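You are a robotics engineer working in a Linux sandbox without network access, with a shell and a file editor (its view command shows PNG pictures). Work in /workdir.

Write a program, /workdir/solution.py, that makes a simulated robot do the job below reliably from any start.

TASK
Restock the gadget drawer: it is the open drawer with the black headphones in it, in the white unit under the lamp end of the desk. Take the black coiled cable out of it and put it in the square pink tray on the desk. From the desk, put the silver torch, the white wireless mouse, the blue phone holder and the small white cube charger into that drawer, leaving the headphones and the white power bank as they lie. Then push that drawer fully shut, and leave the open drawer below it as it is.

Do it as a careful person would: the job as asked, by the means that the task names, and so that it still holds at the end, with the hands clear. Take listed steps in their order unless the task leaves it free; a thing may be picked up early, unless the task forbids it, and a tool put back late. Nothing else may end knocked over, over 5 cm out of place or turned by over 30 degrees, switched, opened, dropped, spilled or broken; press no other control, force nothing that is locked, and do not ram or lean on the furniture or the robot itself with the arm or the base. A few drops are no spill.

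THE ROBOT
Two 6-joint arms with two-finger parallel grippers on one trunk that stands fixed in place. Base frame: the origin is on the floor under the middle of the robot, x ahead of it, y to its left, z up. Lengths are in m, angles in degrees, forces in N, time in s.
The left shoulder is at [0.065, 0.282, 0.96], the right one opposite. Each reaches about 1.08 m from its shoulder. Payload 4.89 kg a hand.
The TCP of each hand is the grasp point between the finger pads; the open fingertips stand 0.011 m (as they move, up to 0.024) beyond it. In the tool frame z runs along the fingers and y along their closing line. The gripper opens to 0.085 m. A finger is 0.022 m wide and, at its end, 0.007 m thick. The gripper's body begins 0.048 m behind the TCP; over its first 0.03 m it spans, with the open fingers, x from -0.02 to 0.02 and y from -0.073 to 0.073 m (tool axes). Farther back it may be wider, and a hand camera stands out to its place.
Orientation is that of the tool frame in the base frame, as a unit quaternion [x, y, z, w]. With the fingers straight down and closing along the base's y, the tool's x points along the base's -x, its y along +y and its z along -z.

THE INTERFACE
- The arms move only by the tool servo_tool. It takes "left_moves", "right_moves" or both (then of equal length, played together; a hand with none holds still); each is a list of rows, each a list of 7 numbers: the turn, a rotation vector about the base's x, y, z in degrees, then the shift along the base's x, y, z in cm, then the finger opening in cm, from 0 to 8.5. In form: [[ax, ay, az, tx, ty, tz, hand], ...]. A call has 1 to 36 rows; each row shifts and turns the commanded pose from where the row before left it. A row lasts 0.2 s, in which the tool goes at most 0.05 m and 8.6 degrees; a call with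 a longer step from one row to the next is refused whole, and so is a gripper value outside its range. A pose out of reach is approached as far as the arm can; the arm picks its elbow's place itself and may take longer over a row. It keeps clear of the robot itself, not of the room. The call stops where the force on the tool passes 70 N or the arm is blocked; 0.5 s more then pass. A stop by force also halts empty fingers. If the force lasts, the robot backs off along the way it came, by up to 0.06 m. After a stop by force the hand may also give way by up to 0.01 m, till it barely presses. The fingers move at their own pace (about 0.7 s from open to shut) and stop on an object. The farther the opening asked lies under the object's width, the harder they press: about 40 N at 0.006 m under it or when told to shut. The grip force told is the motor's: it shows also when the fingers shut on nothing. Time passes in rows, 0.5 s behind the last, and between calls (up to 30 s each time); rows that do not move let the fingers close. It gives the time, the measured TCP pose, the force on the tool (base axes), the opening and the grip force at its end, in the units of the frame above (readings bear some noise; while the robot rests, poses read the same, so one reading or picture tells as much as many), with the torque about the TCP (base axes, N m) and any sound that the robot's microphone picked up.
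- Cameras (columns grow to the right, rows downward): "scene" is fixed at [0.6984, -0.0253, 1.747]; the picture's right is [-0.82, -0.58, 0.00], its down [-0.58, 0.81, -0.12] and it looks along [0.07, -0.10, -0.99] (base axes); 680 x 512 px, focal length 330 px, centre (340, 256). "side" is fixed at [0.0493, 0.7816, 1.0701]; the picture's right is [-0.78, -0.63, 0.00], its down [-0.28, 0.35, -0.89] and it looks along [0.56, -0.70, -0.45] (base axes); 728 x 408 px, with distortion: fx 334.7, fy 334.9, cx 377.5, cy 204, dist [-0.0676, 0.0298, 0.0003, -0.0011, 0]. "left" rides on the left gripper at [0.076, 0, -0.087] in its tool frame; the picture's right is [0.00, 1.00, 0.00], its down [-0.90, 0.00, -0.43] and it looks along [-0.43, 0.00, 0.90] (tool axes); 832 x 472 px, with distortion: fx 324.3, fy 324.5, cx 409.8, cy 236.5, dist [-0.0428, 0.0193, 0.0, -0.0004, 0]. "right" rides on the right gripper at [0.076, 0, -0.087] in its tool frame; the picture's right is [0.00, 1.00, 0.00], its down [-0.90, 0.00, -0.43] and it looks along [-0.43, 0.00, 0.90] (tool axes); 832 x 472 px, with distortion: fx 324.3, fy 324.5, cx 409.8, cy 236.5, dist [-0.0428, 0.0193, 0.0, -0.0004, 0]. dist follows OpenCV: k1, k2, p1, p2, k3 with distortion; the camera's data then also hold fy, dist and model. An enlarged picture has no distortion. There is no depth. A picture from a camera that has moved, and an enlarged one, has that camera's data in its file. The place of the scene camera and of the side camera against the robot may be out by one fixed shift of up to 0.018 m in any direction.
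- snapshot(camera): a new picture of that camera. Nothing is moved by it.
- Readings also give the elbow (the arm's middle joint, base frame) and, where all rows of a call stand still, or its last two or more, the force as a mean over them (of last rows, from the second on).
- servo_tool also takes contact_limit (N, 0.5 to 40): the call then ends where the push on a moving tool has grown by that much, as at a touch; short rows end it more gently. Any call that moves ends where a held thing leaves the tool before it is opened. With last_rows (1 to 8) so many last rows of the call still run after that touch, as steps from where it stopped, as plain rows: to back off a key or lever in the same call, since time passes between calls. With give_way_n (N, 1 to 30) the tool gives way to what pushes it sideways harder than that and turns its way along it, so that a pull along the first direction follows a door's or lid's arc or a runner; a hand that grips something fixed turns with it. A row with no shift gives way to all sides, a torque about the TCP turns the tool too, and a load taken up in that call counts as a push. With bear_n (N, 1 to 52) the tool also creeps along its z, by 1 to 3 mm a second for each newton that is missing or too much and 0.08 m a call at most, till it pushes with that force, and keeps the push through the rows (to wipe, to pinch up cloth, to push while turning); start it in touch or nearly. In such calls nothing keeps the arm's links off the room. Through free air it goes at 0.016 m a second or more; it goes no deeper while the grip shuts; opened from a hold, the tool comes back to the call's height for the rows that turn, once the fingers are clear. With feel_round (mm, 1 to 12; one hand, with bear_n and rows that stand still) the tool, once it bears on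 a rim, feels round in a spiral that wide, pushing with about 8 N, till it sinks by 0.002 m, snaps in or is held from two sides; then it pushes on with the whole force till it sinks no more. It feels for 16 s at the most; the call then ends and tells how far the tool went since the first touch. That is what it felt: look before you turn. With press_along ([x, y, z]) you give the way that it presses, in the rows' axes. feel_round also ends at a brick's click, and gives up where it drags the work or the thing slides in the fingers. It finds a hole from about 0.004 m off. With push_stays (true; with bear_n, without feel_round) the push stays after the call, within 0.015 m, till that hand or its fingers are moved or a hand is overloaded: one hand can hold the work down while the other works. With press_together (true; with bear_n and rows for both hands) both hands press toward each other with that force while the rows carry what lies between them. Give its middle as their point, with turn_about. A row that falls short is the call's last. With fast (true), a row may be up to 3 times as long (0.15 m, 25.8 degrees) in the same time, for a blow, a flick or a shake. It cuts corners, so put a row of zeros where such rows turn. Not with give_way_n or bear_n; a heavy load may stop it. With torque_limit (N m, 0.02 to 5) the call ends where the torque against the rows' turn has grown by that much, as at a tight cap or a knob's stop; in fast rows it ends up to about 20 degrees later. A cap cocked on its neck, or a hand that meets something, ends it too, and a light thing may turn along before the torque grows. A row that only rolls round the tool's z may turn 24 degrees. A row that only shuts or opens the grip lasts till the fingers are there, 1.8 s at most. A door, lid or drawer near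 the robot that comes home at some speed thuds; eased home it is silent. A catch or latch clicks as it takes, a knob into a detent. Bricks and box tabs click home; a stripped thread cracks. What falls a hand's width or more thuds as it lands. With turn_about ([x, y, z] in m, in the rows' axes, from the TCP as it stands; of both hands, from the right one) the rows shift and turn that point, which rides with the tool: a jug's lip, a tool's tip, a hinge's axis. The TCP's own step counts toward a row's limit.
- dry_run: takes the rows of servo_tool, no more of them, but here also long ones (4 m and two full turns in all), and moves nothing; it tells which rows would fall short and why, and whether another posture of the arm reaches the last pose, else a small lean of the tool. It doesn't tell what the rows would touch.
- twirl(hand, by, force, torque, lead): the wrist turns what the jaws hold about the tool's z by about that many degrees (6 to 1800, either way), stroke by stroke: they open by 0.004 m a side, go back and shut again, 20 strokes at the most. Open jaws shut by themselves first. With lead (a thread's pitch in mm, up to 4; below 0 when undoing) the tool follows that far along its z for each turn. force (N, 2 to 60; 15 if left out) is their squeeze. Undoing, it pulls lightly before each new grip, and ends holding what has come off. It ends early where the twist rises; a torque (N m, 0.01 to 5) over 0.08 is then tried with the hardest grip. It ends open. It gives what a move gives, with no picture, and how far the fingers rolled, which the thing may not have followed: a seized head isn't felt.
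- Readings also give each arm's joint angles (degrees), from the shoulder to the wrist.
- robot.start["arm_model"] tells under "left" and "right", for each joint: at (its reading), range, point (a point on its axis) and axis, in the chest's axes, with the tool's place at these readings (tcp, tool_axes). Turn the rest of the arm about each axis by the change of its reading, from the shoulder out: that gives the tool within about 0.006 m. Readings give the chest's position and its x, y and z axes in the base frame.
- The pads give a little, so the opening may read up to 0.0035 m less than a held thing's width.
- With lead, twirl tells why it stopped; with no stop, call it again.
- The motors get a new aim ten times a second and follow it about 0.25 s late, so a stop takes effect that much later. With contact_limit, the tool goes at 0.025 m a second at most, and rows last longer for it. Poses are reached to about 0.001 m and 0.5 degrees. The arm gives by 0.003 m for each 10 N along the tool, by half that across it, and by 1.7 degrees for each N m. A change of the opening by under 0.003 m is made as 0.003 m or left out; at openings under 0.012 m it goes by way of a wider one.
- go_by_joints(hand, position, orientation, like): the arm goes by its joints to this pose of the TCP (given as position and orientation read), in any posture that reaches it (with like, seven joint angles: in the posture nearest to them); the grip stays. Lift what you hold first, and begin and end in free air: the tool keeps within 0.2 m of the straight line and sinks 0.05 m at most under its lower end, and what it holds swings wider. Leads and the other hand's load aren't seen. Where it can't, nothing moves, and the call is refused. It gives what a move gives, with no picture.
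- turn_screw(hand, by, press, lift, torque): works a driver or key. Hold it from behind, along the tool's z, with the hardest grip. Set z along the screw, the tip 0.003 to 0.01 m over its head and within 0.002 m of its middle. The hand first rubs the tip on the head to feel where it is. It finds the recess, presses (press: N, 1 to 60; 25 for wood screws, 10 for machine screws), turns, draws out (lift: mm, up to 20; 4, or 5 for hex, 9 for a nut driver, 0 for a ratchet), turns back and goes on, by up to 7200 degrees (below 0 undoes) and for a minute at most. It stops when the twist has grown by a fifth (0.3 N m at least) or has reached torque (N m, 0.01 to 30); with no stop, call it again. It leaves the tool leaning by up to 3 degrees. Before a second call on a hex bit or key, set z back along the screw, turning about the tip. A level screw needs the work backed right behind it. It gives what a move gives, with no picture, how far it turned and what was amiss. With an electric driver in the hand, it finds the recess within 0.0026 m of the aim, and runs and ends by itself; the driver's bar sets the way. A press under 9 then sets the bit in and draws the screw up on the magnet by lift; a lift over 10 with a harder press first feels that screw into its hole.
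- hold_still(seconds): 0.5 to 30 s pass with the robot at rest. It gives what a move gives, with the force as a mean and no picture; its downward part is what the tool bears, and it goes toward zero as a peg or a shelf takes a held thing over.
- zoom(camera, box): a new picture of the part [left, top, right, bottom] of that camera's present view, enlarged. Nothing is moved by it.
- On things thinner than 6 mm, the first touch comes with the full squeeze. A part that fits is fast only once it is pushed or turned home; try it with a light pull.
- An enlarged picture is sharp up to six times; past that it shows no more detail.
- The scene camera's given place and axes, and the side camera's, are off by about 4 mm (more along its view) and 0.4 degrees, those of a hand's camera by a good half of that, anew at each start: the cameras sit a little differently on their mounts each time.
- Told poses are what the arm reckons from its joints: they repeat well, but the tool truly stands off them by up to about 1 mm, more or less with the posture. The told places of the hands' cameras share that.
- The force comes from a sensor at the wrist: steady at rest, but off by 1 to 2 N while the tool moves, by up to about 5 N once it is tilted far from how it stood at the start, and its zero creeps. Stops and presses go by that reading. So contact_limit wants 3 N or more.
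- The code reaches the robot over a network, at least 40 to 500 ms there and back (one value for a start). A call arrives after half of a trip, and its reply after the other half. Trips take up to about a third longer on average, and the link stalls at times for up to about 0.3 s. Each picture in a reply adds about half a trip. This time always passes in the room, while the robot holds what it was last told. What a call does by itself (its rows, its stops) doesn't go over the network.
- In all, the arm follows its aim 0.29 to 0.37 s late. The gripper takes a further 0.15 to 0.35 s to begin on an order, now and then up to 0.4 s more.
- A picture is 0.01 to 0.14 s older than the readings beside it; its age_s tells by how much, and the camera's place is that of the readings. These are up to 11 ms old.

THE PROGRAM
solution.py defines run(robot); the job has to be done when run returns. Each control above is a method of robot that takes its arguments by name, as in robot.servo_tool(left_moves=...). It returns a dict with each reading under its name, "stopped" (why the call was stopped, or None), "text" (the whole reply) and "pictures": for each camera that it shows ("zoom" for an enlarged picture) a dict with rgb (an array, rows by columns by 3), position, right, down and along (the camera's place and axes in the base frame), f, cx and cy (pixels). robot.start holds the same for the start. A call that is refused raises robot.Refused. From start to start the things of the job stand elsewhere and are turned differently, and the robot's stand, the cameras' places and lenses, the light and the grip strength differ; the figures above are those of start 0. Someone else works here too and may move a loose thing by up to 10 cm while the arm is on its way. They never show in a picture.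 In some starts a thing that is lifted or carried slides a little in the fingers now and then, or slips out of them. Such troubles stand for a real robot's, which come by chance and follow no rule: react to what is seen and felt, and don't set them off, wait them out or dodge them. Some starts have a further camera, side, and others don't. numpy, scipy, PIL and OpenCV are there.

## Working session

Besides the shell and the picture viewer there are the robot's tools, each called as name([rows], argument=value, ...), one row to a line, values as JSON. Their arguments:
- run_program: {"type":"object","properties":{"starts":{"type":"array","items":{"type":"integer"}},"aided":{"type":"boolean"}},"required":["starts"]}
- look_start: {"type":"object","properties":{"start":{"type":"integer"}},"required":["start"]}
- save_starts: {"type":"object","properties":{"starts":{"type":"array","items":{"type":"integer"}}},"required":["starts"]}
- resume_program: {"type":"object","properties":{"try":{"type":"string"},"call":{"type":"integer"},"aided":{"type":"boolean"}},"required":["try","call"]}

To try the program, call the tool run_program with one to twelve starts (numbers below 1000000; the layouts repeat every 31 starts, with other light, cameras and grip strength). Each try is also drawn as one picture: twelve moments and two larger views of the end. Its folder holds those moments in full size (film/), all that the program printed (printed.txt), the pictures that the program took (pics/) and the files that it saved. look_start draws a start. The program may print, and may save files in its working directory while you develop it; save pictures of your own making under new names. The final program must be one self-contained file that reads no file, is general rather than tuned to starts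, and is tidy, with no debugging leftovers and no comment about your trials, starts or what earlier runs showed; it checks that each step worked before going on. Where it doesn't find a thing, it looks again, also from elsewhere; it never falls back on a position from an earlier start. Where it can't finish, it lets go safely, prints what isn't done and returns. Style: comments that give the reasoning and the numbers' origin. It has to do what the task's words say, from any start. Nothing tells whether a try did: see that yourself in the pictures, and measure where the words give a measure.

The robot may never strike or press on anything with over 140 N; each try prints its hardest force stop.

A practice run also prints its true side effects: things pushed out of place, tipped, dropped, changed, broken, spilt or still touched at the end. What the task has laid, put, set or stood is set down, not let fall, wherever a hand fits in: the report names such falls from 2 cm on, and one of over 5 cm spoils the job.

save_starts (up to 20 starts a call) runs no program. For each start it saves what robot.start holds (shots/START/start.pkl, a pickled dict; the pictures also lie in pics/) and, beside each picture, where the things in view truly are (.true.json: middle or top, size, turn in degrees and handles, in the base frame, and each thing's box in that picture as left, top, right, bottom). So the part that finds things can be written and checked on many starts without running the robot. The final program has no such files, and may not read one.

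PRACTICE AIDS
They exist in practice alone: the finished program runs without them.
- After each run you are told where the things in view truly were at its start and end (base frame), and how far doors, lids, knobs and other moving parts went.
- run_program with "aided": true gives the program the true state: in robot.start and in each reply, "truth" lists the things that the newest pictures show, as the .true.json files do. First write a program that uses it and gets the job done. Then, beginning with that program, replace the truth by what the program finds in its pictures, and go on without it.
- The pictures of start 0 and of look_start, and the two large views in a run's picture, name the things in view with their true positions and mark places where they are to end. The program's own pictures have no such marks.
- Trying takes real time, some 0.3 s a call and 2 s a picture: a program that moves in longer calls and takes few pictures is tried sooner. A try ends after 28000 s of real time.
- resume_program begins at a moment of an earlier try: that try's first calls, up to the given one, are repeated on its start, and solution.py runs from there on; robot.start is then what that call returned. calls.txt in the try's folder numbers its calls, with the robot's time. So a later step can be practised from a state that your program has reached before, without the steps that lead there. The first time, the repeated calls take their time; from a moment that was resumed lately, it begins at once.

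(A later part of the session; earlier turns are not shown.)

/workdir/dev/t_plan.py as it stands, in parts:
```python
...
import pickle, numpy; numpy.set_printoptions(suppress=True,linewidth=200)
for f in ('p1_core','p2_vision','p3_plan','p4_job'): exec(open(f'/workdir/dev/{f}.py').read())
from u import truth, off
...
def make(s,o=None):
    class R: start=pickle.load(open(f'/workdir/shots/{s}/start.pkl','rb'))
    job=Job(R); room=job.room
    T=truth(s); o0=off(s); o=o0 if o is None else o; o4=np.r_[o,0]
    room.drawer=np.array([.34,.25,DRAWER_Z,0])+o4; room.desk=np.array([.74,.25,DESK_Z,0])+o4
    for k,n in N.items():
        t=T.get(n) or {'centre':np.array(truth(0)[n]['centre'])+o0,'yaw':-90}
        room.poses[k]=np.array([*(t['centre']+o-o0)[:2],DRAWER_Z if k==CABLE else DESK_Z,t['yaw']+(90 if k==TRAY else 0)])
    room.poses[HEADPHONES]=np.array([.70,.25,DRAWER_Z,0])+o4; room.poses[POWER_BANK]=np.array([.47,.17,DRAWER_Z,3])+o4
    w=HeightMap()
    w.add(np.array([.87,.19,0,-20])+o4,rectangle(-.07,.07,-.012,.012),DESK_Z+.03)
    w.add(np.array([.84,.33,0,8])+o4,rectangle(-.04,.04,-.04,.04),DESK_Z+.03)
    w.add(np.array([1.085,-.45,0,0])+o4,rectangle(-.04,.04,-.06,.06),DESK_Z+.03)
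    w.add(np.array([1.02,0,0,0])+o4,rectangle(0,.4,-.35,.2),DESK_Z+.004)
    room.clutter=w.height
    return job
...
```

```bash
cd /workdir; cat dev/p3_plan.py
```

```text
# ----------------------------------------------------------------------------------------------
# Planning: how to take a thing, where to lay it, and the way between
# ----------------------------------------------------------------------------------------------
HOVER = 0.12                  # from here the hand's camera sees all of the thing under it
TIP_GAP = 0.004               # left under the fingertips: twice the error of heights and poses
LEAST_ROOM = 0.002            # one cell of the height map
CLUTTER_HEIGHT = 0.022        # taken for pens, notes and whatever else lies on the desk
RELEASE = 0.012               # the fingers open by this much to let go


class Room:
    """What the pictures have shown so far."""

    def __init__(self):
        self.drawer = None    # the drawer's frame
        self.desk = None      # the same axes, at the desk's edge
        self.poses = {}
        self.set_down = set()     # things that a hand set down where they lie
        self.clutter = np.zeros(HeightMap.SHAPE, bool)            # all other things on the desk

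    def floor_at(self, pose):
        if pose[2] < DESK_Z:
            return DRAWER_Z
        in_tray = TRAY in self.poses and (abs(to_local(self.poses[TRAY], pose)) < TRAY_HALF).all()
        return DESK_Z + TRAY_FLOOR * in_tray

    def heights(self, without=None, clutter=True):
        world = HeightMap()
        if clutter:
            world.add_mask(self.clutter, DESK_Z + CLUTTER_HEIGHT)
        world.add(self.desk, rectangle(0, 1, -2, 2), DESK_Z)
        world.add(self.drawer, rectangle(0, FRONT_THICK, -FRONT_HALF, FRONT_HALF), FRONT_Z)
        for side in (-1, 1):
            world.add(self.drawer, rectangle(0, 1, side * INNER_HALF, side * OUTER_HALF), WALL_Z)
        for name, pose in self.poses.items():
            thing = THINGS[name]
            if name == TRAY and without != TRAY:
                inner = thing.outline - np.sign(thing.outline) * TRAY_WALL
                world.add(pose, np.vstack([thing.outline, thing.outline[:1], inner, inner[:1]]),
                          pose[2] + thing.height)
            elif name != without:
                world.add(pose, thing.outline, pose[2] + thing.height)
        return world

    def is_home(self, name):
        """Whether the thing was last seen lying wholly on the floor of its place."""
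        pose = self.poses.get(name)
        if pose is None:
            return False
        outline = to_world(pose, THINGS[name].outline)
        if name == CABLE:
            inside = abs(to_local(self.poses[TRAY], outline)) < TRAY_HALF
            return inside.all() and pose[2] < DESK_Z + 2 * TRAY_FLOOR
        x, y = to_local(self.drawer, outline).T
        return pose[2] < DRAWER_Z + 0.005 and x.min() > 0 and abs(y).max() < OUTER_HALF


def tightness(room):
    """Cost of little clearance: none from 12 mm on, well over what the cameras may be out by."""
    return np.where(room < LEAST_ROOM, np.inf, (np.maximum(0, 0.012 - room) / 0.004) ** 2)


@dataclass
class Grasp:
    name: str
    pose: np.ndarray          # of the thing when the hand has this stance
    stance: np.ndarray
    width: float
    opening: float
    cost: float

    @property
    def level(self):
        """The stance without its roll: the pads stand the thing square between them."""
        return self.stance * [1, 1, 1, 1, 1, 0]

    def stances_for(self, poses):
        """The stances that bring the held thing to these poses."""
        poses = np.asarray(poses, float)
        stances = np.tile(self.level, poses.shape[:-1] + (1,))
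        stances[..., :2] = to_world(poses, to_local(self.pose, self.stance))
        stances[..., 2:4] += poses[..., 2:4] - self.pose[2:4]
        return stances

    def pose_at(self, stance):
        """Where the held thing is when the hand has another stance."""
        pose = self.pose + (stance - self.stance)[:4]
        pose[:2] = stance[:2] - turned(to_local(self.pose, self.stance), pose[3])
        return pose

    @property
    def load(self):
        """The thing's outline in the tool frame, as high as the fingertips."""
        outline = to_world(self.pose, along_outline(THINGS[self.name].outline, 0.008))
        return (at_height(outline, self.pose[2] + TIP_GAP) - self.stance[:3]) @ tool_axes(self.level)


def grasps(arm, name, pose, world, each=3):
    """The best few ways to take the thing by each hold and from each side, cheapest first."""
    thing, found = THINGS[name], []
    rolls = np.arange(-thing.most_roll, thing.most_roll + 1, 7)
    for hold, flip in itertools.product(thing.holds, (0, 180)):
        angles = grid([pose[3] + hold.turn + flip], np.arange(-35, 36, 7), rolls)
        point = np.r_[to_world(pose, hold.point[:2]), pose[2] + hold.point[2]]
        aims = np.c_[np.tile(point, (len(angles), 1)), angles]
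        up = tool_axes(aims)[:, 2]
        options = []
        for spare in (0.024, 0.017, 0.011):
            opening = min(hold.width + spare, 0.085)
            tips = np.vstack([hand_balls(opening), hand_balls(hold.width)])[:, :3]
            lowest = hold.point[2] + (up @ tips.T).min(1)
            stances = backed(aims, (lowest - TIP_GAP) / up[:, 2])
            way_in = [backed(stances, by) for by in (0, 0.015, 0.03, HOVER)]
            cost, room = arm.room(world, np.stack(way_in + [raised(stances, 0.04)]), opening)
            room[0] = np.minimum(room[0], 2 * arm.room(world, stances, hold.width)[1])
            cost = (cost.max(0) + tightness(room.min(0)) + tightness(spare / 2) + hold.cost
                    + (angles[:, 1] / 25) ** 2 + (angles[:, 2] / 8) ** 2)
            options.append((cost, stances, np.full(len(cost), opening)))
        cost, stances, opening = map(np.concatenate, zip(*options))
        pitches = set()
        for k in np.argsort(cost)[:np.isfinite(cost).sum()]:
            # Other pitches matter later, in reaching the place where the thing is laid.
            if all(abs(stances[k, 4] - pitch) > 10 for pitch in pitches) and len(pitches) < each:
                pitches.add(stances[k, 4])
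                found.append(Grasp(name, pose, stances[k], hold.width, opening[k], cost[k]))
    return sorted(found, key=lambda grasp: grasp.cost)


def free_poses(name, frame, local, world, cost, most=1200):
    """Of poses given in a frame, those where the thing has room, with their costs."""
    poses = np.c_[to_world(frame, local[:, :2]), np.full(len(local), frame[2]),
                  local[:, 2] + frame[3]]
    outline = along_outline(THINGS[name].outline, 0.008)
    points = to_world(poses[:, None], np.vstack([outline, outline[::3] / 2]))
    room = world.clearance(at_height(points, frame[2] + TRAY_FLOOR / 2)).min(1)
    cost = cost + tightness(room) - 20 * np.minimum(room, 0.025)
    best = np.argsort(cost)[:min(most, np.isfinite(cost).sum())]
    return poses[best], cost[best]


def home_poses(name, room, world):
    if name == CABLE:
        steps = np.arange(-0.02, 0.0201, 0.002)
        local = grid(steps, steps, np.arange(0, 360, 6.0))
        tray = room.poses[TRAY] + [0, 0, TRAY_FLOOR, 0]
        return free_poses(name, tray, local, world, 0.0)
    # Lying along the drawer's travel, the torch cannot roll when the drawer is pushed.
    local = grid(np.arange(0.04, 0.32, 0.006), np.arange(-0.12, 0.121, 0.006), [0, 90, 180, 270])
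    cost = (np.linalg.norm(local[:, :2] - THINGS[name].slot, axis=1) / 0.04
            + (local[:, 2] % 180 > 0) * {TORCH: 5.0, MOUSE: 1.0}.get(name, 0.0))
    return free_poses(name, room.drawer, local, world, cost)


def relay_poses(name, room, world, giver, taker):
    """Free places on the desk where one arm can lay the thing and the other can take it."""
    local = grid(np.arange(0.03, 0.26, 0.01), np.arange(-0.55, 0.1, 0.01), np.arange(0, 360, 20.0))
    outline = turned(THINGS[name].outline, local[:, 2:])
    local = local[local[:, 0] + outline[..., 0].min(1) > 0.012]          # all of it on the desk
    places = to_world(room.desk, local[:, :2])
    reach = np.max([np.linalg.norm(places - arm.shoulder[:2], axis=1) for arm in (giver, taker)], 0)
    cost = np.maximum(0, reach - 0.85) / 0.04 + np.maximum(0, 0.08 - local[:, 0]) / 0.03
    poses, cost = free_poses(name, room.desk, local, world, cost, 600)
    hold = THINGS[name].holds[0]
    points = at_height(to_world(poses, hold.point[:2]), DESK_Z + tip_reach(hold.width) + TIP_GAP)
    taking = np.full(len(poses), np.inf)
    for flip, pitch in itertools.product((0, 180), (-28, -14, 0, 14, 28)):
        stances = np.c_[points, poses[:, 3] + hold.turn + flip, np.tile([pitch, 0], (len(poses), 1))]
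        posture, space = taker.room(world, stances, min(hold.width + 0.024, 0.085))
        taking = np.minimum(taking, posture + tightness(space) + (pitch / 25) ** 2)
    best = np.argsort(cost + taking)[:np.isfinite(taking).sum()]
    return poses[best], (cost + taking)[best]


def placings(arm, grasp, targets, world):
    """Cost of laying the held thing at each of the target poses."""
    poses, cost = targets
    stances = grasp.stances_for(poses)
    posture, room = arm.room(world, np.stack([stances, raised(stances, 0.07)]),
                             grasp.width + RELEASE)
    return cost + posture.max(0) + tightness(room.min(0))


def routes(arm, room, start, goal, levels):
    """Ways from one stance to another, the lowest first: up, across and down.

    The hand leaves and enters the drawer in a shaft far enough out for the wrist to pass the
    desk's edge, and crosses the edge over the drawer, so a load is never over the floor.
    """
    start, goal = arm.unwound(start), arm.unwound(goal)
    over_walls = FRONT_Z + 0.09

    def at(stance, z, xy=None):
        return np.r_[stance[:2] if xy is None else xy, z, stance[3:]]

    low = [stance[2] < DESK_Z for stance in (start, goal)]
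    if all(low):
        yield [start, goal]
        yield [start, at(start, max(start[2], over_walls)), at(goal, max(goal[2], over_walls)), goal]
    for level, out in itertools.product(levels, (None, 0.21, 0.16, 0.12)[:1 + 3 * any(low)]):
        legs = []
        for stance, is_low in zip((start, goal), low):
            if is_low:
                shaft = stance[:2] if out is None else to_world(room.desk, [-out, 0.03])
                z = max(stance[2], over_walls)
                legs.append([stance, at(stance, z), at(stance, z, shaft), at(stance, level, shaft)])
            else:
                rise = max(0.0, level - stance[2])
                legs.append([stance, backed(stance, rise / -tool_axes(stance)[2, 2])])
        a, b = legs[0][-1], legs[1][-1]
        middle = (a + b) / 2
        x, y = to_local(room.desk, middle)
        passes = [(max(x, 0.1), y), (x, y), (min(x, 0.06), y), (x + 0.06, y)]
        if any(low):
            y = to_local(room.desk, b if low[0] else a)[1]
            passes = [(x, np.clip(y, -side, side))
                      for x, side in [(0.06, 0.06), (0.1, 0.06), (0.03, 0.08), (0.0, 0.09)]]
        # Upright, a hand can turn where a leaning one lacks the reach.
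        for leaning, place in itertools.product((1, 0), passes):
            via = np.r_[to_world(room.desk, place), middle[2:4], middle[4:] * leaning]
            yield legs[0] + [via] + legs[1][::-1]


def sampled(path, spacing):
    stances = [path[0]]
    for a, b in zip(path, path[1:]):
        count = 1 + int((np.linalg.norm(b[:3] - a[:3]) + np.abs(b - a)[3:].sum() / 400) / spacing)
        stances += list(np.linspace(a, b, count + 1)[1:])
    return np.array(stances[1:])


def is_clear(arm, world, path, opening, load=None):
    """Whether all of a path is in reach, with 15 mm round the hand once it is on its way."""
    stances = sampled(path, 0.015)
    cost, room = arm.room(world, stances, opening, load, headroom=0.015)
    # Straight over its ends the way is as free as the ends are, and those are checked apart.
    at_ends = np.any([(np.linalg.norm(stances[:, :2] - end[:2], axis=1) < 0.02)
                      & (abs(stances[:, 3:] - end[3:]).sum(1) < 6) & (stances[:, 2] < end[2] + 0.15)
                      for end in (path[0], path[-1])], 0)
    return np.isfinite(cost).all() and (at_ends | (room > 0.015)).all()


def hazard(room, world, path, load):
    """Cost of a way for a load that may slip: its height, and how far it is over things or floor."""
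    stances = sampled(path, 0.015)
    stances = stances[stances[:, 2] > DESK_Z]
    if not len(stances):
        return 0.0
    points = stances[:, None, :3] + load @ np.swapaxes(tool_axes(stances), -1, -2)
    over_things = (world.clearance(at_height(points[..., :2], DESK_Z + 0.005)) < 0.008).any(1)
    x, y = to_local(room.desk, stances).T
    over_floor = (x < 0.03) & (abs(y) > 0.11)
    return 0.1 * over_things.sum() + 0.4 * over_floor.sum() + 30 * (stances[:, 2].max() - DESK_Z)


def route(arm, room, world, start, goal, held=None, accept=lambda path: True):
    """The first clear way. A load is carried low, and where it can be over the bare desk."""
    opening, load = (held.width, held.load) if held else (arm.opening, None)
    paths = routes(arm, room, start, goal, (0.79, 0.815, 0.85, 0.92, 1.02)[0 if held else 2:])
    if held:
        paths = sorted(paths, key=lambda path: hazard(room, world, path, load))
    return next((path for path in paths
                 if is_clear(arm, world, path, opening, load) and accept(path)), None)


def transfers(arm, name, pose, targets, world):
    """(cost, grasp, target) for moving a thing with one arm, cheapest first."""
    found = []
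    for grasp in grasps(arm, name, pose, world):
        # A hand that has come to look keeps its stance unless another is clearly better.
        turn = abs(arm.unwound(grasp.stance) - arm.stance)[3:].sum()
        cost = grasp.cost + min(turn / 30, 1.5)
        if not len(targets[0]) or found and cost + targets[1][0] > min(found)[0] + 3:
            continue
        costs = cost + placings(arm, grasp, targets, world)
        if np.isfinite(costs.min()):
            found.append((costs.min(), len(found), grasp, targets[0][costs.argmin()]))
    return [(cost, grasp, target) for cost, _, grasp, target in sorted(found)]


def lifted(arm, grasp, world):
    """The stance just after the pick: up, and a little away from whatever the thing lay against."""
    shifts = np.vstack([[0, 0], circle(0, 0, 0.006, 8)])
    stances = raised(grasp.stance, 0.006) + np.c_[shifts, np.zeros((len(shifts), 4))]
    cost, room = arm.room(world, stances, grasp.width, grasp.load)
    return stances[np.argmin(cost - 1000 * np.minimum(room, 0.006))]
```

```bash
cd /workdir; cat dev/p4_job.py; cat dev/aid.py
```

```text
# ----------------------------------------------------------------------------------------------
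# The job
# ----------------------------------------------------------------------------------------------
TOUCH = 4.0                   # N: over the 1 to 2 N that the wrist sensor is off by in motion
ATTEMPTS = 10                 # for each thing; a relay, a slip or a moved thing each use up one
LOOK_Z = 1.02                 # the fingertips then pass over the bottle, the tallest thing


class Job:
    def __init__(self, robot):
        self.link = Link(robot)
        self.left, self.right = self.arms = Arm("left", self.link), Arm("right", self.link)
        self.room = Room()
        self.eyes = Eyes(self.link, self.room)
        self.failed_grasps = []
        self.drawer_shut = False

    # Moving ---------------------------------------------------------------------------------
    def travel(self, arm, goal, held=None):
        path = route(arm, self.room, self.room.heights(), arm.stance, goal, held, arm.can_follow)
        if path is None:
            raise Stuck(f"the {arm.name} hand has no clear way")
        self.move(arm, path[1:], held, 0.028 if held else 0.045)

    def move(self, arm, path, held=None, step=0.045):
        done = arm.follow(path, step)
        self.check_grip(arm, held)
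        if not done:
            raise Stuck(f"the {arm.name} hand was stopped on its way")

    def check_grip(self, arm, held):
        if held and not arm.grips():
            raise Stuck(f"the {THINGS[held.name].title} slipped out of the fingers")

    def park(self, arm):
        goal = np.array([0.45, 1.3 * arm.shoulder[1], 1.0, 0, 0, 0])
        if np.linalg.norm(arm.stance[:3] - goal[:3]) > 0.01:
            self.travel(arm, goal)

    def make_room_for(self, arm):
        self.park(self.right if arm is self.left else self.left)

    # Looking --------------------------------------------------------------------------------
    def views_from(self, arm, stances):
        """Pictures from those of the stances that the hand can get to."""
        self.make_room_for(arm)
        arm.opening = 0.085
        views = []
        for stance in stances:
            try:
                self.travel(arm, stance)
            except Stuck:
                continue
            views.append(self.eyes.look(arm))
        return views

    def find_furniture(self):
        """From high over where the robot faces, so no knowledge of the room is needed."""
        views = []
        for x, y, pitch in [(0.60, 0.25, -22), (0.68, 0.25, 0), (0.62, 0.10, -10), (0.62, 0.40, -10)]:
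            self.move(self.left, [np.array([x, y, LOOK_Z, 0, pitch, 0])])
            views.append(self.eyes.look(self.left))
            if len(views) > 1 and self.eyes.find_furniture(views):
                return
        raise Stuck("the desk and its open drawer were not found")

    def over_desk(self, x, y, pitch):
        return np.r_[to_world(self.room.desk, [x, y]), LOOK_Z, self.room.desk[3], pitch, 0]

    def over_drawer(self, x, y, z, pitch):
        return np.r_[to_world(self.room.drawer, [x, y]), z, self.room.drawer[3], pitch, 0]

    def survey_desk(self, names, turn=0):
        """Both cameras see the whole desk, at a slant: from straight above, it glares."""
        ahead, pitch = [(0.05, 15), (0.12, 5), (-0.02, 25)][turn]
        views = []
        for arm, places in ((self.left, (0.05, -0.17, -0.38)), (self.right, (-0.3, -0.55, -0.77))):
            views += self.views_from(arm, [self.over_desk(ahead, y, pitch) for y in places])
        if views:
            self.eyes.survey_desk(views, names)

    def survey_drawer(self, names, turn=0):
        side = (0, 0.06, -0.06)[turn]
        views = self.views_from(self.left, [self.over_drawer(0.24, side, 0.72, -22),
                                            self.over_drawer(0.22, side, 0.55, -15)])
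        if views:
            self.eyes.survey_drawer(views, names)

    def search(self, name, near=None):
        """Looks for a thing first where it was last known to be, then everywhere, thrice over."""
        surveys = [self.survey_desk, self.survey_drawer]
        if near is not None and to_local(self.room.desk, near)[0] < 0:
            surveys.reverse()
        for turn in range(3):
            if name in self.room.poses:
                return
            for survey in surveys:
                survey({name}, turn)
                if name in self.room.poses and self.eyes.ratings[name] > LOOKS[name].least + SURE:
                    return
            self.eyes.misses.append(name)
        if name not in self.room.poses:
            raise Lost(f"the {THINGS[name].title} was not found")

    # Taking and laying ----------------------------------------------------------------------
    def targets(self, arm, name, world):
        """Only the left arm reaches into the drawer; the right one lays things where it can."""
        if arm is self.left:
            return home_poses(name, self.room, world)
        return relay_poses(name, self.room, world, self.right, self.left)

    def plan(self, name, clutter=True):
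        world, pose = self.room.heights(name, clutter), self.room.poses[name]
        options = []
        for arm, extra in ((self.left, 0.0), (self.right, 5.0)):
            if not options or options[0][0] > extra:
                options += [(cost + extra + 4 * self.failures_like(grasp), arm, grasp, target)
                            for cost, grasp, target
                            in transfers(arm, name, pose, self.targets(arm, name, world), world)]
                options.sort(key=lambda option: option[0])
        for _, arm, grasp, target in options:
            if route(arm, self.room, world, raised(grasp.stance, 0.05),
                     raised(grasp.stances_for(target), 0.055), grasp):
                return arm, grasp
        if clutter:
            # Most clutter is flatter than it is taken to be, and the fingers come down by touch.
            return self.plan(name, clutter=False)
        raise Stuck(f"neither arm can take the {THINGS[name].title} where it lies")

    def failures_like(self, grasp):
        return sum(np.linalg.norm(stance[:3] - grasp.stance[:3]) < 0.012
                   and abs(wrap(stance - grasp.stance)[3:]).sum() < 20
                   for stance in self.failed_grasps)

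    def approach(self, name):
        """Brings a hand just over the thing, planning anew as long as it is seen elsewhere."""
        arm, grasp = self.plan(name)
        for _ in range(5):
            self.failed_grasps.append(grasp.stance)
            self.make_room_for(arm)
            arm.opening = 0.085
            self.travel(arm, backed(grasp.stance, HOVER))
            self.look_again(arm, name)
            self.failed_grasps.pop()
            came, (arm, grasp) = arm, self.plan(name)
            change = abs(arm.unwound(backed(grasp.stance, HOVER)) - came.stance)
            if arm is came and change[:3].max() < 0.04 and change[3:].max() < 20:
                # A last look from just over it shows whether it has been moved meanwhile.
                arm.opening = grasp.opening
                self.move(arm, [backed(grasp.stance, THINGS[name].height + 0.02)], step=0.03)
                if self.eyes.still_there(name, self.eyes.look(arm)):
                    return arm, grasp
                self.move(arm, [backed(grasp.stance, HOVER)])
        raise Stuck(f"the {THINGS[name].title} is not seen twice in one place")

    def look_again(self, arm, name):
        self.eyes.update(name, self.eyes.look(arm))
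        if name not in self.room.poses:
            raise Stuck(f"the {THINGS[name].title} is not where it was")

    def take(self, name):
        arm, grasp = self.approach(name)
        self.failed_grasps.append(grasp.stance)
        arm.follow([grasp.stance], 0.004, contact_limit=TOUCH)
        if np.linalg.norm(arm.stance[:3] - grasp.stance[:3]) > 0.005:
            raise Stuck(f"the fingers met something on their way to the {THINGS[name].title}")
        arm.set_opening(grasp.width - 0.013)
        if not -0.006 < arm.reading("gripper_width") - grasp.width < 0.005:
            self.eyes.forget(name, mistaken=not arm.grips())
            raise Stuck(f"the fingers did not close on the {THINGS[name].title} as they should")
        self.failed_grasps.pop()
        grasp.stance = arm.stance
        self.eyes.forget(name)
        clear = lifted(arm, grasp, self.room.heights())
        self.move(arm, [clear, raised(clear, 0.024)], grasp, step=0.015)
        return arm, grasp

    def lay(self, arm, held):
        """Sets the held thing down by touch; where it meets something too high, tries beside."""
        blocked, heights, looked = [], [], False
        for _ in range(8):
            world = self.room.heights()
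            poses, cost = self.targets(arm, held.name, world)
            for pose in blocked:
                apart = np.linalg.norm(poses[:, :2] - pose[:2], axis=1)
                cost = cost + 6 * (apart < (0.005 if held.name == CABLE else 0.025))
            turn = abs(wrap(held.stances_for(poses)[:, 3] - arm.stance[3]))
            cost = placings(arm, held, (poses, cost + looked * np.minimum(turn / 30, 1.5)), world)
            if not np.isfinite(cost).any():
                break
            target = poses[cost.argmin()]
            stance = held.stances_for(target)
            above = raised(stance, 0.055)
            change = abs(arm.unwound(above) - arm.stance)
            if not looked or change[:3].max() > 0.04 or change[3:].max() > 20:
                self.travel(arm, above, held)
                self.eyes.update_held(held, arm.stance, self.eyes.look(arm))
                looked = True
                continue
            self.move(arm, [above, raised(stance, 0.04)], held, step=0.02)
            arm.follow([raised(stance, -0.006)], 0.004, contact_limit=TOUCH)
            self.check_grip(arm, held)
            # A thing may have slid down in the fingers. By less than any obstacle is high, it has;
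            # and by more, if it touches equally early in another place.
            early = arm.stance[2] - stance[2]
            if early < 0.013 or early < 0.022 and any(abs(early - other) < 0.002 for other in heights):
                self.release(arm, held, target)
                return
            blocked.append(target)
            heights.append(early)
            looked = False
        raise Stuck(f"no free place was found for the {THINGS[held.name].title}")

    def release(self, arm, held, target):
        stance = arm.stance
        arm.set_opening(arm.reading("gripper_width") + RELEASE)
        self.room.poses[held.name] = target
        self.room.set_down.add(held.name)
        self.move(arm, [raised(stance, 0.05)], step=0.015)
        self.move(arm, [backed(raised(stance, 0.05), HOVER - 0.04)])
        self.eyes.confirm(held.name, self.eyes.look(arm))

    def let_go(self):
        """Leaves both hands empty and clear; what one still holds is set down under it."""
        for arm in self.arms:
            start = arm.stance
            if arm.grips():
                over_desk = to_local(self.room.desk, start)[0] > 0
                floor = (DESK_Z if over_desk else DRAWER_Z) + 0.02
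                arm.follow([raised(start, floor - start[2])], 0.005, contact_limit=TOUCH)
            if arm.opening < 0.085:
                arm.set_opening(max(arm.opening, arm.reading("gripper_width")) + RELEASE)
                height = arm.stance[2] - (DESK_Z if start[2] > DESK_Z else DRAWER_Z)
                arm.follow([raised(arm.stance, max(0.0, 0.11 - height))], 0.02)

    def bring(self, name):
        """Sets a thing down in its place. One that has merely fallen there is taken up again."""
        near, troubles = None, []
        for _ in range(ATTEMPTS):
            arm = None
            try:
                for needed in (name, TRAY)[:1 + (name == CABLE)]:
                    self.search(needed, near)
                if self.room.is_home(name) and name in self.room.set_down:
                    return
                near = self.room.poses[name]
                arm, held = self.take(name)
                self.lay(arm, held)
            except Stuck as trouble:
                print(f"Trouble: {trouble}")
                troubles.append(str(trouble))
                near = near if arm is None else arm.stance
                self.let_go()
                if isinstance(trouble, Lost) or troubles.count(str(trouble)) > 3:
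                    return
                self.eyes.forget(name)

    # Shutting the drawer --------------------------------------------------------------------
    def shut_drawer(self):
        arm, drawer = self.left, self.room.drawer
        shut = to_local(drawer, self.room.desk)[0] + OVERHANG        # where its face ends up

        def at(x, z, pitch, y=0.0):
            return np.r_[to_world(drawer, [x, y]), z, drawer[3], pitch, 0]

        # The wrist has to stay off the robot's own plate, so the hand comes down leaning back.
        self.make_room_for(arm)
        arm.opening = 0.0
        world = self.room.heights()
        self.travel(arm, at(min(0.15, shut - 0.17), 0.53, -15))
        for gap, y, pitch in itertools.product((0.05, 0.04, 0.03), (0, -0.13, -0.19), (-15, -30, -40)):
            path = [arm.stance, at(0.08, 0.49, pitch, y), at(-gap, 0.47, pitch, y),
                    at(-gap, 0.41, pitch, y), at(-gap - 0.005, 0.385, pitch / 2, y),
                    at(-gap, 0.385, 0)]
            if arm.room(world, sampled(path, 0.004), 0.0)[1].min() > 0.006 and arm.can_follow(path):
                self.move(arm, path[1:], step=0.03)
                break
        else:
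            raise Stuck("the hand cannot get in front of the drawer")
        # The side of the fingers pushes until the wrist nears the desk, then their tips do.
        side, tips = 0.011, 0.025
        self.move(arm, [at(0.0, 0.385, 0)], step=0.004)
        self.move(arm, [at(shut - 0.15 - side, 0.385, 0)], step=0.01)
        self.move(arm, [at(shut - 0.20, 0.385, 0), at(shut - 0.20, 0.36, 45)], step=0.02)
        self.move(arm, [at(shut - 0.165, 0.36, 45)], step=0.005)
        # Eased home, and pressed harder only if it is felt or seen to stop short of the unit's face.
        for push in (15, 30, 40):
            self.move(arm, [at(shut - tips - 0.03, 0.36, 45)], step=0.01)
            arm.follow([at(shut - tips + 0.02, 0.36, 45)], 0.0012, contact_limit=push)
            felt = shut - tips - to_local(drawer, arm.stance)[0]
            self.move(arm, [at(shut - 0.16, 0.40, 45), at(shut - 0.19, 0.56, 0)], step=0.03)
            self.drawer_shut = max(felt, self.eyes.drawer_gap(self.eyes.look(arm))) < 0.008
            if self.drawer_shut:
                return
            self.move(arm, [at(shut - 0.16, 0.40, 45)], step=0.03)

    # All of it ------------------------------------------------------------------------------
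    def work(self):
        self.find_furniture()
        for turn in range(2):
            for survey, names in ((self.survey_desk, {TRAY, MUG, BOTTLE, *GADGETS}),
                                  (self.survey_drawer, {CABLE, HEADPHONES, POWER_BANK})):
                if names - set(self.room.poses):
                    survey(names - set(self.room.poses), turn)
        for name in (CABLE, *GADGETS):
            self.bring(name)
        # A thing that was in the way may be gone by now, and one laid down may have been moved.
        if self.room.is_home(CABLE):
            y = to_local(self.room.desk, self.room.poses[TRAY])[1]
            for view in self.views_from(self.left, [self.over_desk(0.05, y, 15)]):
                self.eyes.confirm(CABLE, view)
        for name in (CABLE, *GADGETS):
            self.bring(name)
        if all(self.room.is_home(name) for name in (CABLE, *GADGETS)):
            self.shut_drawer()

    def undone(self):
        places = {name: "pink tray" if name == CABLE else "drawer" for name in (CABLE, *GADGETS)}
        return ([f"the {THINGS[name].title} is not in the {place}"
                 for name, place in places.items() if not self.room.is_home(name)]
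                + ["the drawer is not shut"] * (not self.drawer_shut))


def run(robot):
    job = Job(robot)
    try:
        job.work()
        for arm in job.arms:
            job.park(arm)
    except (Stuck, robot.Refused) as trouble:
        print(f"Giving up: {trouble}")
        if job.room.desk is not None:
            job.let_go()
    undone = job.undone()
    print("Not done: " + "; ".join(undone) if undone else "The drawer is restocked and shut.")


# ============================ dev only: logging and truth ============================
import pickle as _pk, sys as _sys
_print = print; _trace_file = open('trace.txt', 'w')
def print(*a):
    _print(*a, file=_trace_file, flush=True)
    t = ' '.join(map(str, a))
    if not t.startswith(('[', ' ', 'drawer')): _print(t)
np.set_printoptions(suppress=True, linewidth=200, precision=4)
_N = {CABLE:'coiled cable',TORCH:'torch',MOUSE:'white wireless mouse',HOLDER:'blue phone holder',CHARGER:'small white charger',TRAY:'pink tray',MUG:'mug',BOTTLE:'water bottle',HEADPHONES:'headphones',POWER_BANK:'power bank'}
def _things(reply):
    t = reply.get('truth')
    if t is None: return {}
    t = t['things'] if isinstance(t, dict) else t
    return {x['name']: x for x in t if 'centre' in x}
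def _pose(T, name):
    t = T.get(_N[name])
    if t is None: return None
    yaw = t['yaw'] + {TRAY: 90, POWER_BANK: 90, HEADPHONES: 90}.get(name, 0)
    z = t['foot_top_z'][0]
    for s in (DRAWER_Z, DESK_Z, DESK_Z + TRAY_FLOOR):
        if abs(z - s) < 0.0021: z = s
    return np.array([*t['centre'][:2], z, yaw], float)

class _Robot:
    """counts calls, keeps the last snapshot's truth"""
    def __init__(s, robot):
        s._r, s.start, s.Refused, s.n, s.last = robot, robot.start, robot.Refused, 0, None
    def __getattr__(s, k):
        f = getattr(s._r, k)
        def call(**a):
            s.n += 1
            r = f(**a); s.last = r
            if k == 'servo_tool' and (r['stopped'] and 'as much as was asked' not in r['stopped'] or 'heard' in r['text'] or 'out of reach' in r['text']):
                h = 'left' if 'left_moves' in a else 'right'
                print(f'   [{s.n}] t={r["clock"]} {h} at', r[h+'_position'], 'F', r[h+'_force'], 'w', r[h+'_gripper_width'], '|', str(r['stopped'])[:95], [l for l in r['text'].split('\n') if 'heard' in l or 'out of reach' in l])
            if k == 'dry_run' and 'fall short' in r['text']: print(f'   [{s.n}] dry:', r['text'][:200].replace('\n', ' '))
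            return r
        return call

_LOG = []
_look0 = Eyes.look
def _look(self, arm):
    view = _look0(self, arm); held = _sys._getframe(1).f_locals.get('held') if _sys._getframe(1).f_code.co_name == 'lay' else None
    rb = self.link.robot
    view.T = _things(rb.last)
    f = _sys._getframe(1); chain = []
    while f and len(chain) < 3:
        chain.append(f.f_code.co_name); f = f.f_back
    names = [v for v in (_sys._getframe(1).f_locals.get('name'), getattr(_sys._getframe(1).f_locals.get('held'), 'name', None)) if v]
    _LOG.append(dict(n=rb.n, arm=arm.name, chain=chain, name=names[0] if names else None, truth=view.T, stance=arm.stance, width=arm.reading('gripper_width'),
        held=None if held is None else dict(name=held.name, pose=held.pose.copy(), stance=held.stance.copy(), width=held.width),
        state={k: v for k, v in self.link.state.items() if k not in ('pictures', 'truth', 'text', 'arm_model')},
        poses={k: v.copy() for k, v in self.room.poses.items()}, drawer=self.room.drawer, desk=self.room.desk))
    return view
Eyes.look = _look

def _trace(cls, name, show=lambda r: ''):
    f = getattr(cls, name)
    def g(self, *a, **k):
        r = f(self, *a, **k)
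        print(f'[{self.link.robot.n}] t={self.link.state["clock"]} {name}', *[x for x in a if isinstance(x, str)], show(r))
        return r
    setattr(cls, name, g)
_g = lambda r: f'{r[0].name} stance {r[1].stance[:3].round(3)} {r[1].stance[3:].round()} open {r[1].opening:.3f} w {r[1].width} cost {r[1].cost:.1f} gripw {r[0].reading("gripper_width")}'
_trace(Job, 'take', _g); _trace(Job, 'shut_drawer')


_note0 = Eyes.note
def _note(self, name, pose, rating, margin=0.0):
    ok = _note0(self, name, pose, rating, margin)
    T = {}
    for l in _LOG[-6:]: T.update(l['truth'])
    p = _pose(T, name)
    print('      note', _sys._getframe(1).f_code.co_name, name, None if pose is None else pose.round(3), f'{rating:.2f}', 'ok' if ok else 'REJECTED',
          *([] if p is None or pose is None else ['err', np.r_[(pose - p)[:3] * 1000, wrap(pose[3] - p[3], LOOKS[name].period)].round(1)]))
    return ok
Eyes.note = _note
_trace(Eyes, 'still_there', str); _trace(Eyes, 'drawer_gap', str); _trace(Eyes, 'find_furniture', str)
_rel0 = Job.release
def _rel(self, arm, held, target):
    print('      release', held.name, target.round(3), 'early', round(arm.stance[2] - held.stances_for(target)[2], 4))
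    return _rel0(self, arm, held, target)
Job.release = _rel

_run0 = run
def run(robot):
    try:
        _run0(_Robot(robot))
    finally:
        _pk.dump(_LOG, open('log.pkl', 'wb'))
```

```bash
cd /workdir; export OMP_NUM_THREADS=1
sed -i "s/('p1_core','p2_vision','p3_plan','p4_job')/('p1_core','p2a','p2b','p2c','p3_plan','p4_job')/; s/room.clutter=w.height$/room.clutter=w.height>DESK_Z+.01/" dev/t_plan.py
time python3 dev/t_plan.py > /tmp/plan.txt 2>&1; grep -c . /tmp/plan.txt; grep -E "FAIL|NOROUTE|Error" /tmp/plan.txt; head -30 /tmp/plan.txt; grep -o "top [0-9.]*" /tmp/plan.txt | sort | uniq -c
```

```text
206
0 cable   l cost 1.6 grasp 0.8 [46. -7. -0.] open 0.037 w 0.013 -> [ 0.867 -0.07   0.738 36.   ] top 0.82
0 torch   r cost 1.8 grasp 0.0 [18.  0.  0.] open 0.054 w 0.030 -> [ 0.79   0.09   0.734 80.   ] top 0.82
0 torch   l cost -0.4 grasp 0.0 [80.  0.  0.] open 0.054 w 0.030 -> [0.47  0.316 0.287 0.   ] top 0.81
0 mouse   r cost 3.0 grasp 1.4 [101.   0.  -7.] open 0.084 w 0.060 -> [  0.79    0.08    0.734 100.   ] top 0.82
0 mouse   l cost -0.1 grasp 0.1 [100.   0.   0.] open 0.084 w 0.060 -> [0.584 0.25  0.287 0.   ] top 0.81
0 holder  l cost 0.3 grasp 0.7 [274.   7.   0.] open 0.083 w 0.059 -> [0.464 0.256 0.287 0.   ] top 0.81
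0 charger l cost 2.7 grasp 0.3 [333.  14.   0.] open 0.052 w 0.028 -> [  0.572   0.178   0.287 180.   ] top 0.81
1 cable   l cost 2.4 grasp 2.0 [319. -28.  -0.] open 0.037 w 0.013 -> [  0.883  -0.072   0.738 144.   ] top 0.82
1 torch   r cost 1.0 grasp 0.0 [330.   0.   0.] open 0.054 w 0.030 -> [  0.85    0.05    0.734 200.   ] top 0.82
1 torch   l cost 0.0 grasp 0.1 [380.   7.   0.] open 0.054 w 0.030 -> [  0.482   0.316   0.287 180.   ] top 0.81
1 mouse   l cost 4.9 grasp 3.7 [174. -21.   7.] open 0.084 w 0.060 -> [0.572 0.244 0.287 0.   ] top 0.81
1 holder  l cost -0.2 grasp 0.0 [11.  0.  0.] open 0.070 w 0.046 -> [ 0.464  0.25   0.287 90.   ] top 0.81
1 charger r cost -0.0 grasp 0.0 [359.   0.   0.] open 0.052 w 0.028 -> [  0.82    0.05    0.734 180.   ] top 0.82
1 charger r cost -0.0 grasp 0.0 [360.   0.   0.] open 0.052 w 0.028 -> [  0.82    0.05    0.734 180.   ] top 0.82
1 charger r cost -0.0 grasp 0.0 [360.   0.   0.] open 0.052 w 0.028 -> [  0.82    0.05    0.734 180.   ] top 0.82
2 cable   l cost 0.7 grasp 0.7 [10.  0. -0.] open 0.037 w 0.013 -> [  0.879  -0.068   0.738 150.   ] top 0.82
2 torch   r cost -0.2 grasp 0.0 [24.  0.  0.] open 0.054 w 0.030 -> [  0.83    0.12    0.734 320.   ] top 0.82
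2 torch   l cost -0.4 grasp 0.0 [320.   0.   0.] open 0.054 w 0.030 -> [0.47  0.316 0.287 0.   ] top 0.81
2 mouse   l cost -0.1 grasp 0.1 [-90.   7.   0.] open 0.084 w 0.060 -> [0.584 0.25  0.287 0.   ] top 0.81
2 holder  l cost -0.3 grasp 0.0 [-95.   0.   0.] open 0.070 w 0.046 -> [  0.464   0.256   0.287 270.   ] top 0.81
2 charger l cost 3.2 grasp 0.8 [24. 21.  0.] open 0.052 w 0.028 -> [0.572 0.178 0.287 0.   ] top 0.81
3 cable   l cost 1.6 grasp 0.4 [362.   0.  -0.] open 0.037 w 0.013 -> [  0.869  -0.086   0.738 354.   ] top 0.82
3 torch   l cost 0.6 grasp 1.1 [104. -21.   0.] open 0.054 w 0.030 -> [0.464 0.316 0.287 0.   ] top 0.81
3 mouse   r cost 1.2 grasp 0.0 [-74.   0.   0.] open 0.084 w 0.060 -> [ 0.81  -0.2    0.734  0.   ] top 0.81
3 mouse   l cost -0.2 grasp 0.1 [0. 7. 0.] open 0.084 w 0.060 -> [0.578 0.25  0.287 0.   ] top 0.81
3 holder  l cost -0.3 grasp 0.0 [311.   0.   0.] open 0.070 w 0.046 -> [ 0.464  0.256  0.287 90.   ] top 0.81
3 charger r cost 3.1 grasp 3.0 [51. 14.  0.] open 0.045 w 0.028 -> [ 0.82   0.04   0.734 40.   ] top 0.82
3 charger l cost 2.3 grasp 0.7 [220. -14.   0.] open 0.052 w 0.028 -> [  0.584   0.142   0.287 270.   ] top 0.81
4 cable   l cost 1.5 grasp 1.4 [59. 21. -0.] open 0.037 w 0.013 -> [  0.879  -0.068   0.738 150.   ] top 0.82
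4 torch   r cost 4.4 grasp 0.0 [309.   0.   0.] open 0.054 w 0.030 -> [  0.84   -0.19    0.734 160.   ] top 0.82
    127 top 0.81
     79 top 0.82
real	1m29.821s
user	1m24.207s
sys	0m4.677s
```

```bash
cd /workdir; awk '{k=$1" "$2; c[k]++} END{for(k in c) if(c[k]>2) print k, c[k]}' /tmp/plan.txt; awk '$5>4.5' /tmp/plan.txt
```

```text
1 charger 3
1 mouse   l cost 4.9 grasp 3.7 [174. -21.   7.] open 0.084 w 0.060 -> [0.572 0.244 0.287 0.   ] top 0.81
6 charger l cost 4.8 grasp 0.6 [-2. 14.  0.] open 0.052 w 0.028 -> [0.572 0.178 0.287 0.   ] top 0.81
10 charger l cost 6.0 grasp 2.8 [53. 14. -7.] open 0.045 w 0.028 -> [  0.518   0.25    0.287 180.   ] top 0.82
13 torch   r cost 4.8 grasp 0.0 [93.  0.  0.] open 0.054 w 0.030 -> [  0.84   -0.19    0.734 340.   ] top 0.82
13 torch   l cost 5.0 grasp 3.4 [340.  21.   0.] open 0.047 w 0.030 -> [0.518 0.256 0.287 0.   ] top 0.81
13 mouse   l cost 5.5 grasp 1.1 [320.  21.   0.] open 0.084 w 0.060 -> [ 0.524  0.334  0.287 90.   ] top 0.81
16 charger l cost 5.1 grasp 2.3 [157. -14.   7.] open 0.052 w 0.028 -> [  0.578   0.142   0.287 270.   ] top 0.82
19 charger l cost 6.8 grasp 2.6 [23.  7. -7.] open 0.045 w 0.028 -> [  0.572   0.178   0.287 180.   ] top 0.81
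22 charger r cost 4.7 grasp 4.1 [-16.  21.   7.] open 0.069 w 0.045 -> [  0.82    0.05    0.734 240.   ] top 0.82
27 mouse   l cost 7.0 grasp 1.6 [-51.  28.   0.] open 0.084 w 0.060 -> [  0.572   0.232   0.287 270.   ] top 0.81
28 charger l cost 6.8 grasp 4.2 [241. -14.  14.] open 0.052 w 0.028 -> [  0.572   0.184   0.287 180.   ] top 0.82
29 mouse   l cost 5.6 grasp 5.7 [-97.  21.  14.] open 0.084 w 0.060 -> [0.584 0.25  0.287 0.   ] top 0.82
30 charger r cost 6.4 grasp 5.8 [-59.   7.  14.] open 0.069 w 0.045 -> [  0.82    0.05    0.734 220.   ] top 0.82
```

run_program(starts=[22,24], aided=true)

```text
start 22: the program ran to its end; ended at 359 s after 183 calls; force stops 0; side effects: none; picture: runs/013_start22/film.png
truly, at the start (base frame, m): coiled cable middle [0.479, 0.346, 0.294], turned -160.0 degrees; pink tray top [0.875, -0.07, 0.737], turned -90.0 degrees; torch middle [0.83, -0.413, 0.756], turned -111.0 degrees; inside of the left unit middle drawer top [0.625, 0.25, 0.287], turned -90.0 degrees; white wireless mouse middle [0.787, -0.236, 0.751], turned 109.0 degrees; blue phone holder middle [0.782, 0.051, 0.745], turned -41.0 degrees; small white charger middle [0.986, -0.1, 0.747], turned -106.0 degrees; left unit middle drawer middle [0.608, 0.25, 0.331], slid to 0.41 (shut 0.0, open 0.42); wireless mouse scroll wheel middle [0.778, -0.211, 0.756], turned to 0.0 degrees (shut 0.0, open 360.0); sticky notes middle [0.84, 0.33, 0.739], turned -82.0 degrees; marker pen middle [0.87, 0.19, 0.743], turned -20.0 degrees; lid middle [0.99, 0.36, 0.944], turned -90.0 degrees; pink tray middle [0.875, -0.07, 0.749], turned -90.0 degrees; water bottle middle [0.99, 0.36, 0.84], turned -90.0 degrees
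truly, at the end (base frame, m): coiled cable middle [0.875, -0.068, 0.745], turned -37.0 degrees; torch middle [0.89, 0.317, 0.309], turned -1.0 degrees; white wireless mouse middle [1.003, 0.246, 0.304], turned 177.0 degrees; blue phone holder middle [0.888, 0.255, 0.298], turned 90.0 degrees; small white charger middle [1.003, 0.142, 0.3], turned -91.0 degrees; left unit middle drawer middle [1.018, 0.25, 0.331], slid to 0.0 (shut 0.0, open 0.42)
truly, parts that move: left unit middle drawer slides from 0 (shut) to 420 (open) mm: 410 at the start, -0 to 410 on the way, 0 at the end; wireless mouse scroll wheel turns from 0 (shut) to 360 (open) degrees: 0 at the start, 0 to 0 on the way, 0 at the end; tester key slides from 0 (shut) to 2 (open) mm: -0 at the start, -0 to -0 on the way, -0 at the end; battery charger switch slides from 0 (shut) to 12 (open) mm: 0 at the start, 0 to 0 on the way, 0 at the end; watch band box lid turns from 0 (shut) to 170 (open) degrees: -0 at the start, -0 to -0 on the way, -0 at the end; left unit second drawer slides from 0 (shut) to 420 (open) mm: 401.3 at the start, 401.3 to 401.3 on the way, 401.3 at the end; waste bin bail turns from 0 (shut) to 120 (open) degrees: -0 at the start, -0 to -0 on the way, -0 at the end; left unit top drawer slides from 0 (shut) to 420 (open) mm: 0 at the start, 0 to 0 on the way, 0 at the end
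The drawer is restocked and shut.

start 24: the program ran to its end; ended at 385 s after 182 calls; force stops 0; side effects: none; picture: runs/013_start24/film.png
truly, at the start (base frame, m): coiled cable middle [0.442, 0.376, 0.294], turned 64.0 degrees; pink tray top [0.825, -0.02, 0.737], turned -90.0 degrees; torch middle [0.821, -0.334, 0.756], turned 105.0 degrees; inside of the left unit middle drawer top [0.575, 0.3, 0.287], turned -90.0 degrees; white wireless mouse middle [0.885, -0.149, 0.751], turned -10.0 degrees; blue phone holder middle [0.725, 0.117, 0.745], turned 72.0 degrees; small white charger middle [0.829, 0.148, 0.747], turned -150.0 degrees; left unit middle drawer middle [0.558, 0.3, 0.331], slid to 0.41 (shut 0.0, open 0.42); sticky notes middle [0.79, 0.38, 0.739], turned -82.0 degrees; lid middle [0.94, 0.41, 0.944], turned -90.0 degrees; marker pen middle [0.82, 0.24, 0.743], turned -20.0 degrees; water bottle middle [0.94, 0.41, 0.84], turned -90.0 degrees; pink tray middle [0.825, -0.02, 0.749], turned -90.0 degrees
truly, at the end (base frame, m): coiled cable middle [0.819, -0.021, 0.745], turned -30.0 degrees; pink tray top [0.825, -0.02, 0.737], turned -90.0 degrees; torch middle [0.849, 0.366, 0.309], turned 0.0 degrees; white wireless mouse middle [0.959, 0.301, 0.304], turned 0.0 degrees; blue phone holder middle [0.833, 0.304, 0.298], turned -179.0 degrees; small white charger middle [0.94, 0.228, 0.3], turned 180.0 degrees; left unit middle drawer middle [0.968, 0.3, 0.331], slid to 0.0 (shut 0.0, open 0.42)
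truly, parts that move: left unit middle drawer slides from 0 (shut) to 420 (open) mm: 410 at the start, -0 to 410 on the way, 0 at the end; wireless mouse scroll wheel turns from 0 (shut) to 360 (open) degrees: 0 at the start, 0 to 0 on the way, -0 at the end; tester key slides from 0 (shut) to 2 (open) mm: -0 at the start, -0 to -0 on the way, -0 at the end; battery charger switch slides from 0 (shut) to 12 (open) mm: 0 at the start, 0 to 0 on the way, 0 at the end; left unit second drawer slides from 0 (shut) to 420 (open) mm: 401.3 at the start, 401.3 to 401.3 on the way, 401.3 at the end; lavalier microphone box lid turns from 0 (shut) to 170 (open) degrees: -0 at the start, -0 to -0 on the way, -0 at the end; waste bin bail turns from 0 (shut) to 120 (open) degrees: -0 at the start, -0 to -0 on the way, -0 at the end; left unit top drawer slides from 0 (shut) to 420 (open) mm: 0 at the start, 0 to 0 on the way, 0 at the end
The drawer is restocked and shut.
```

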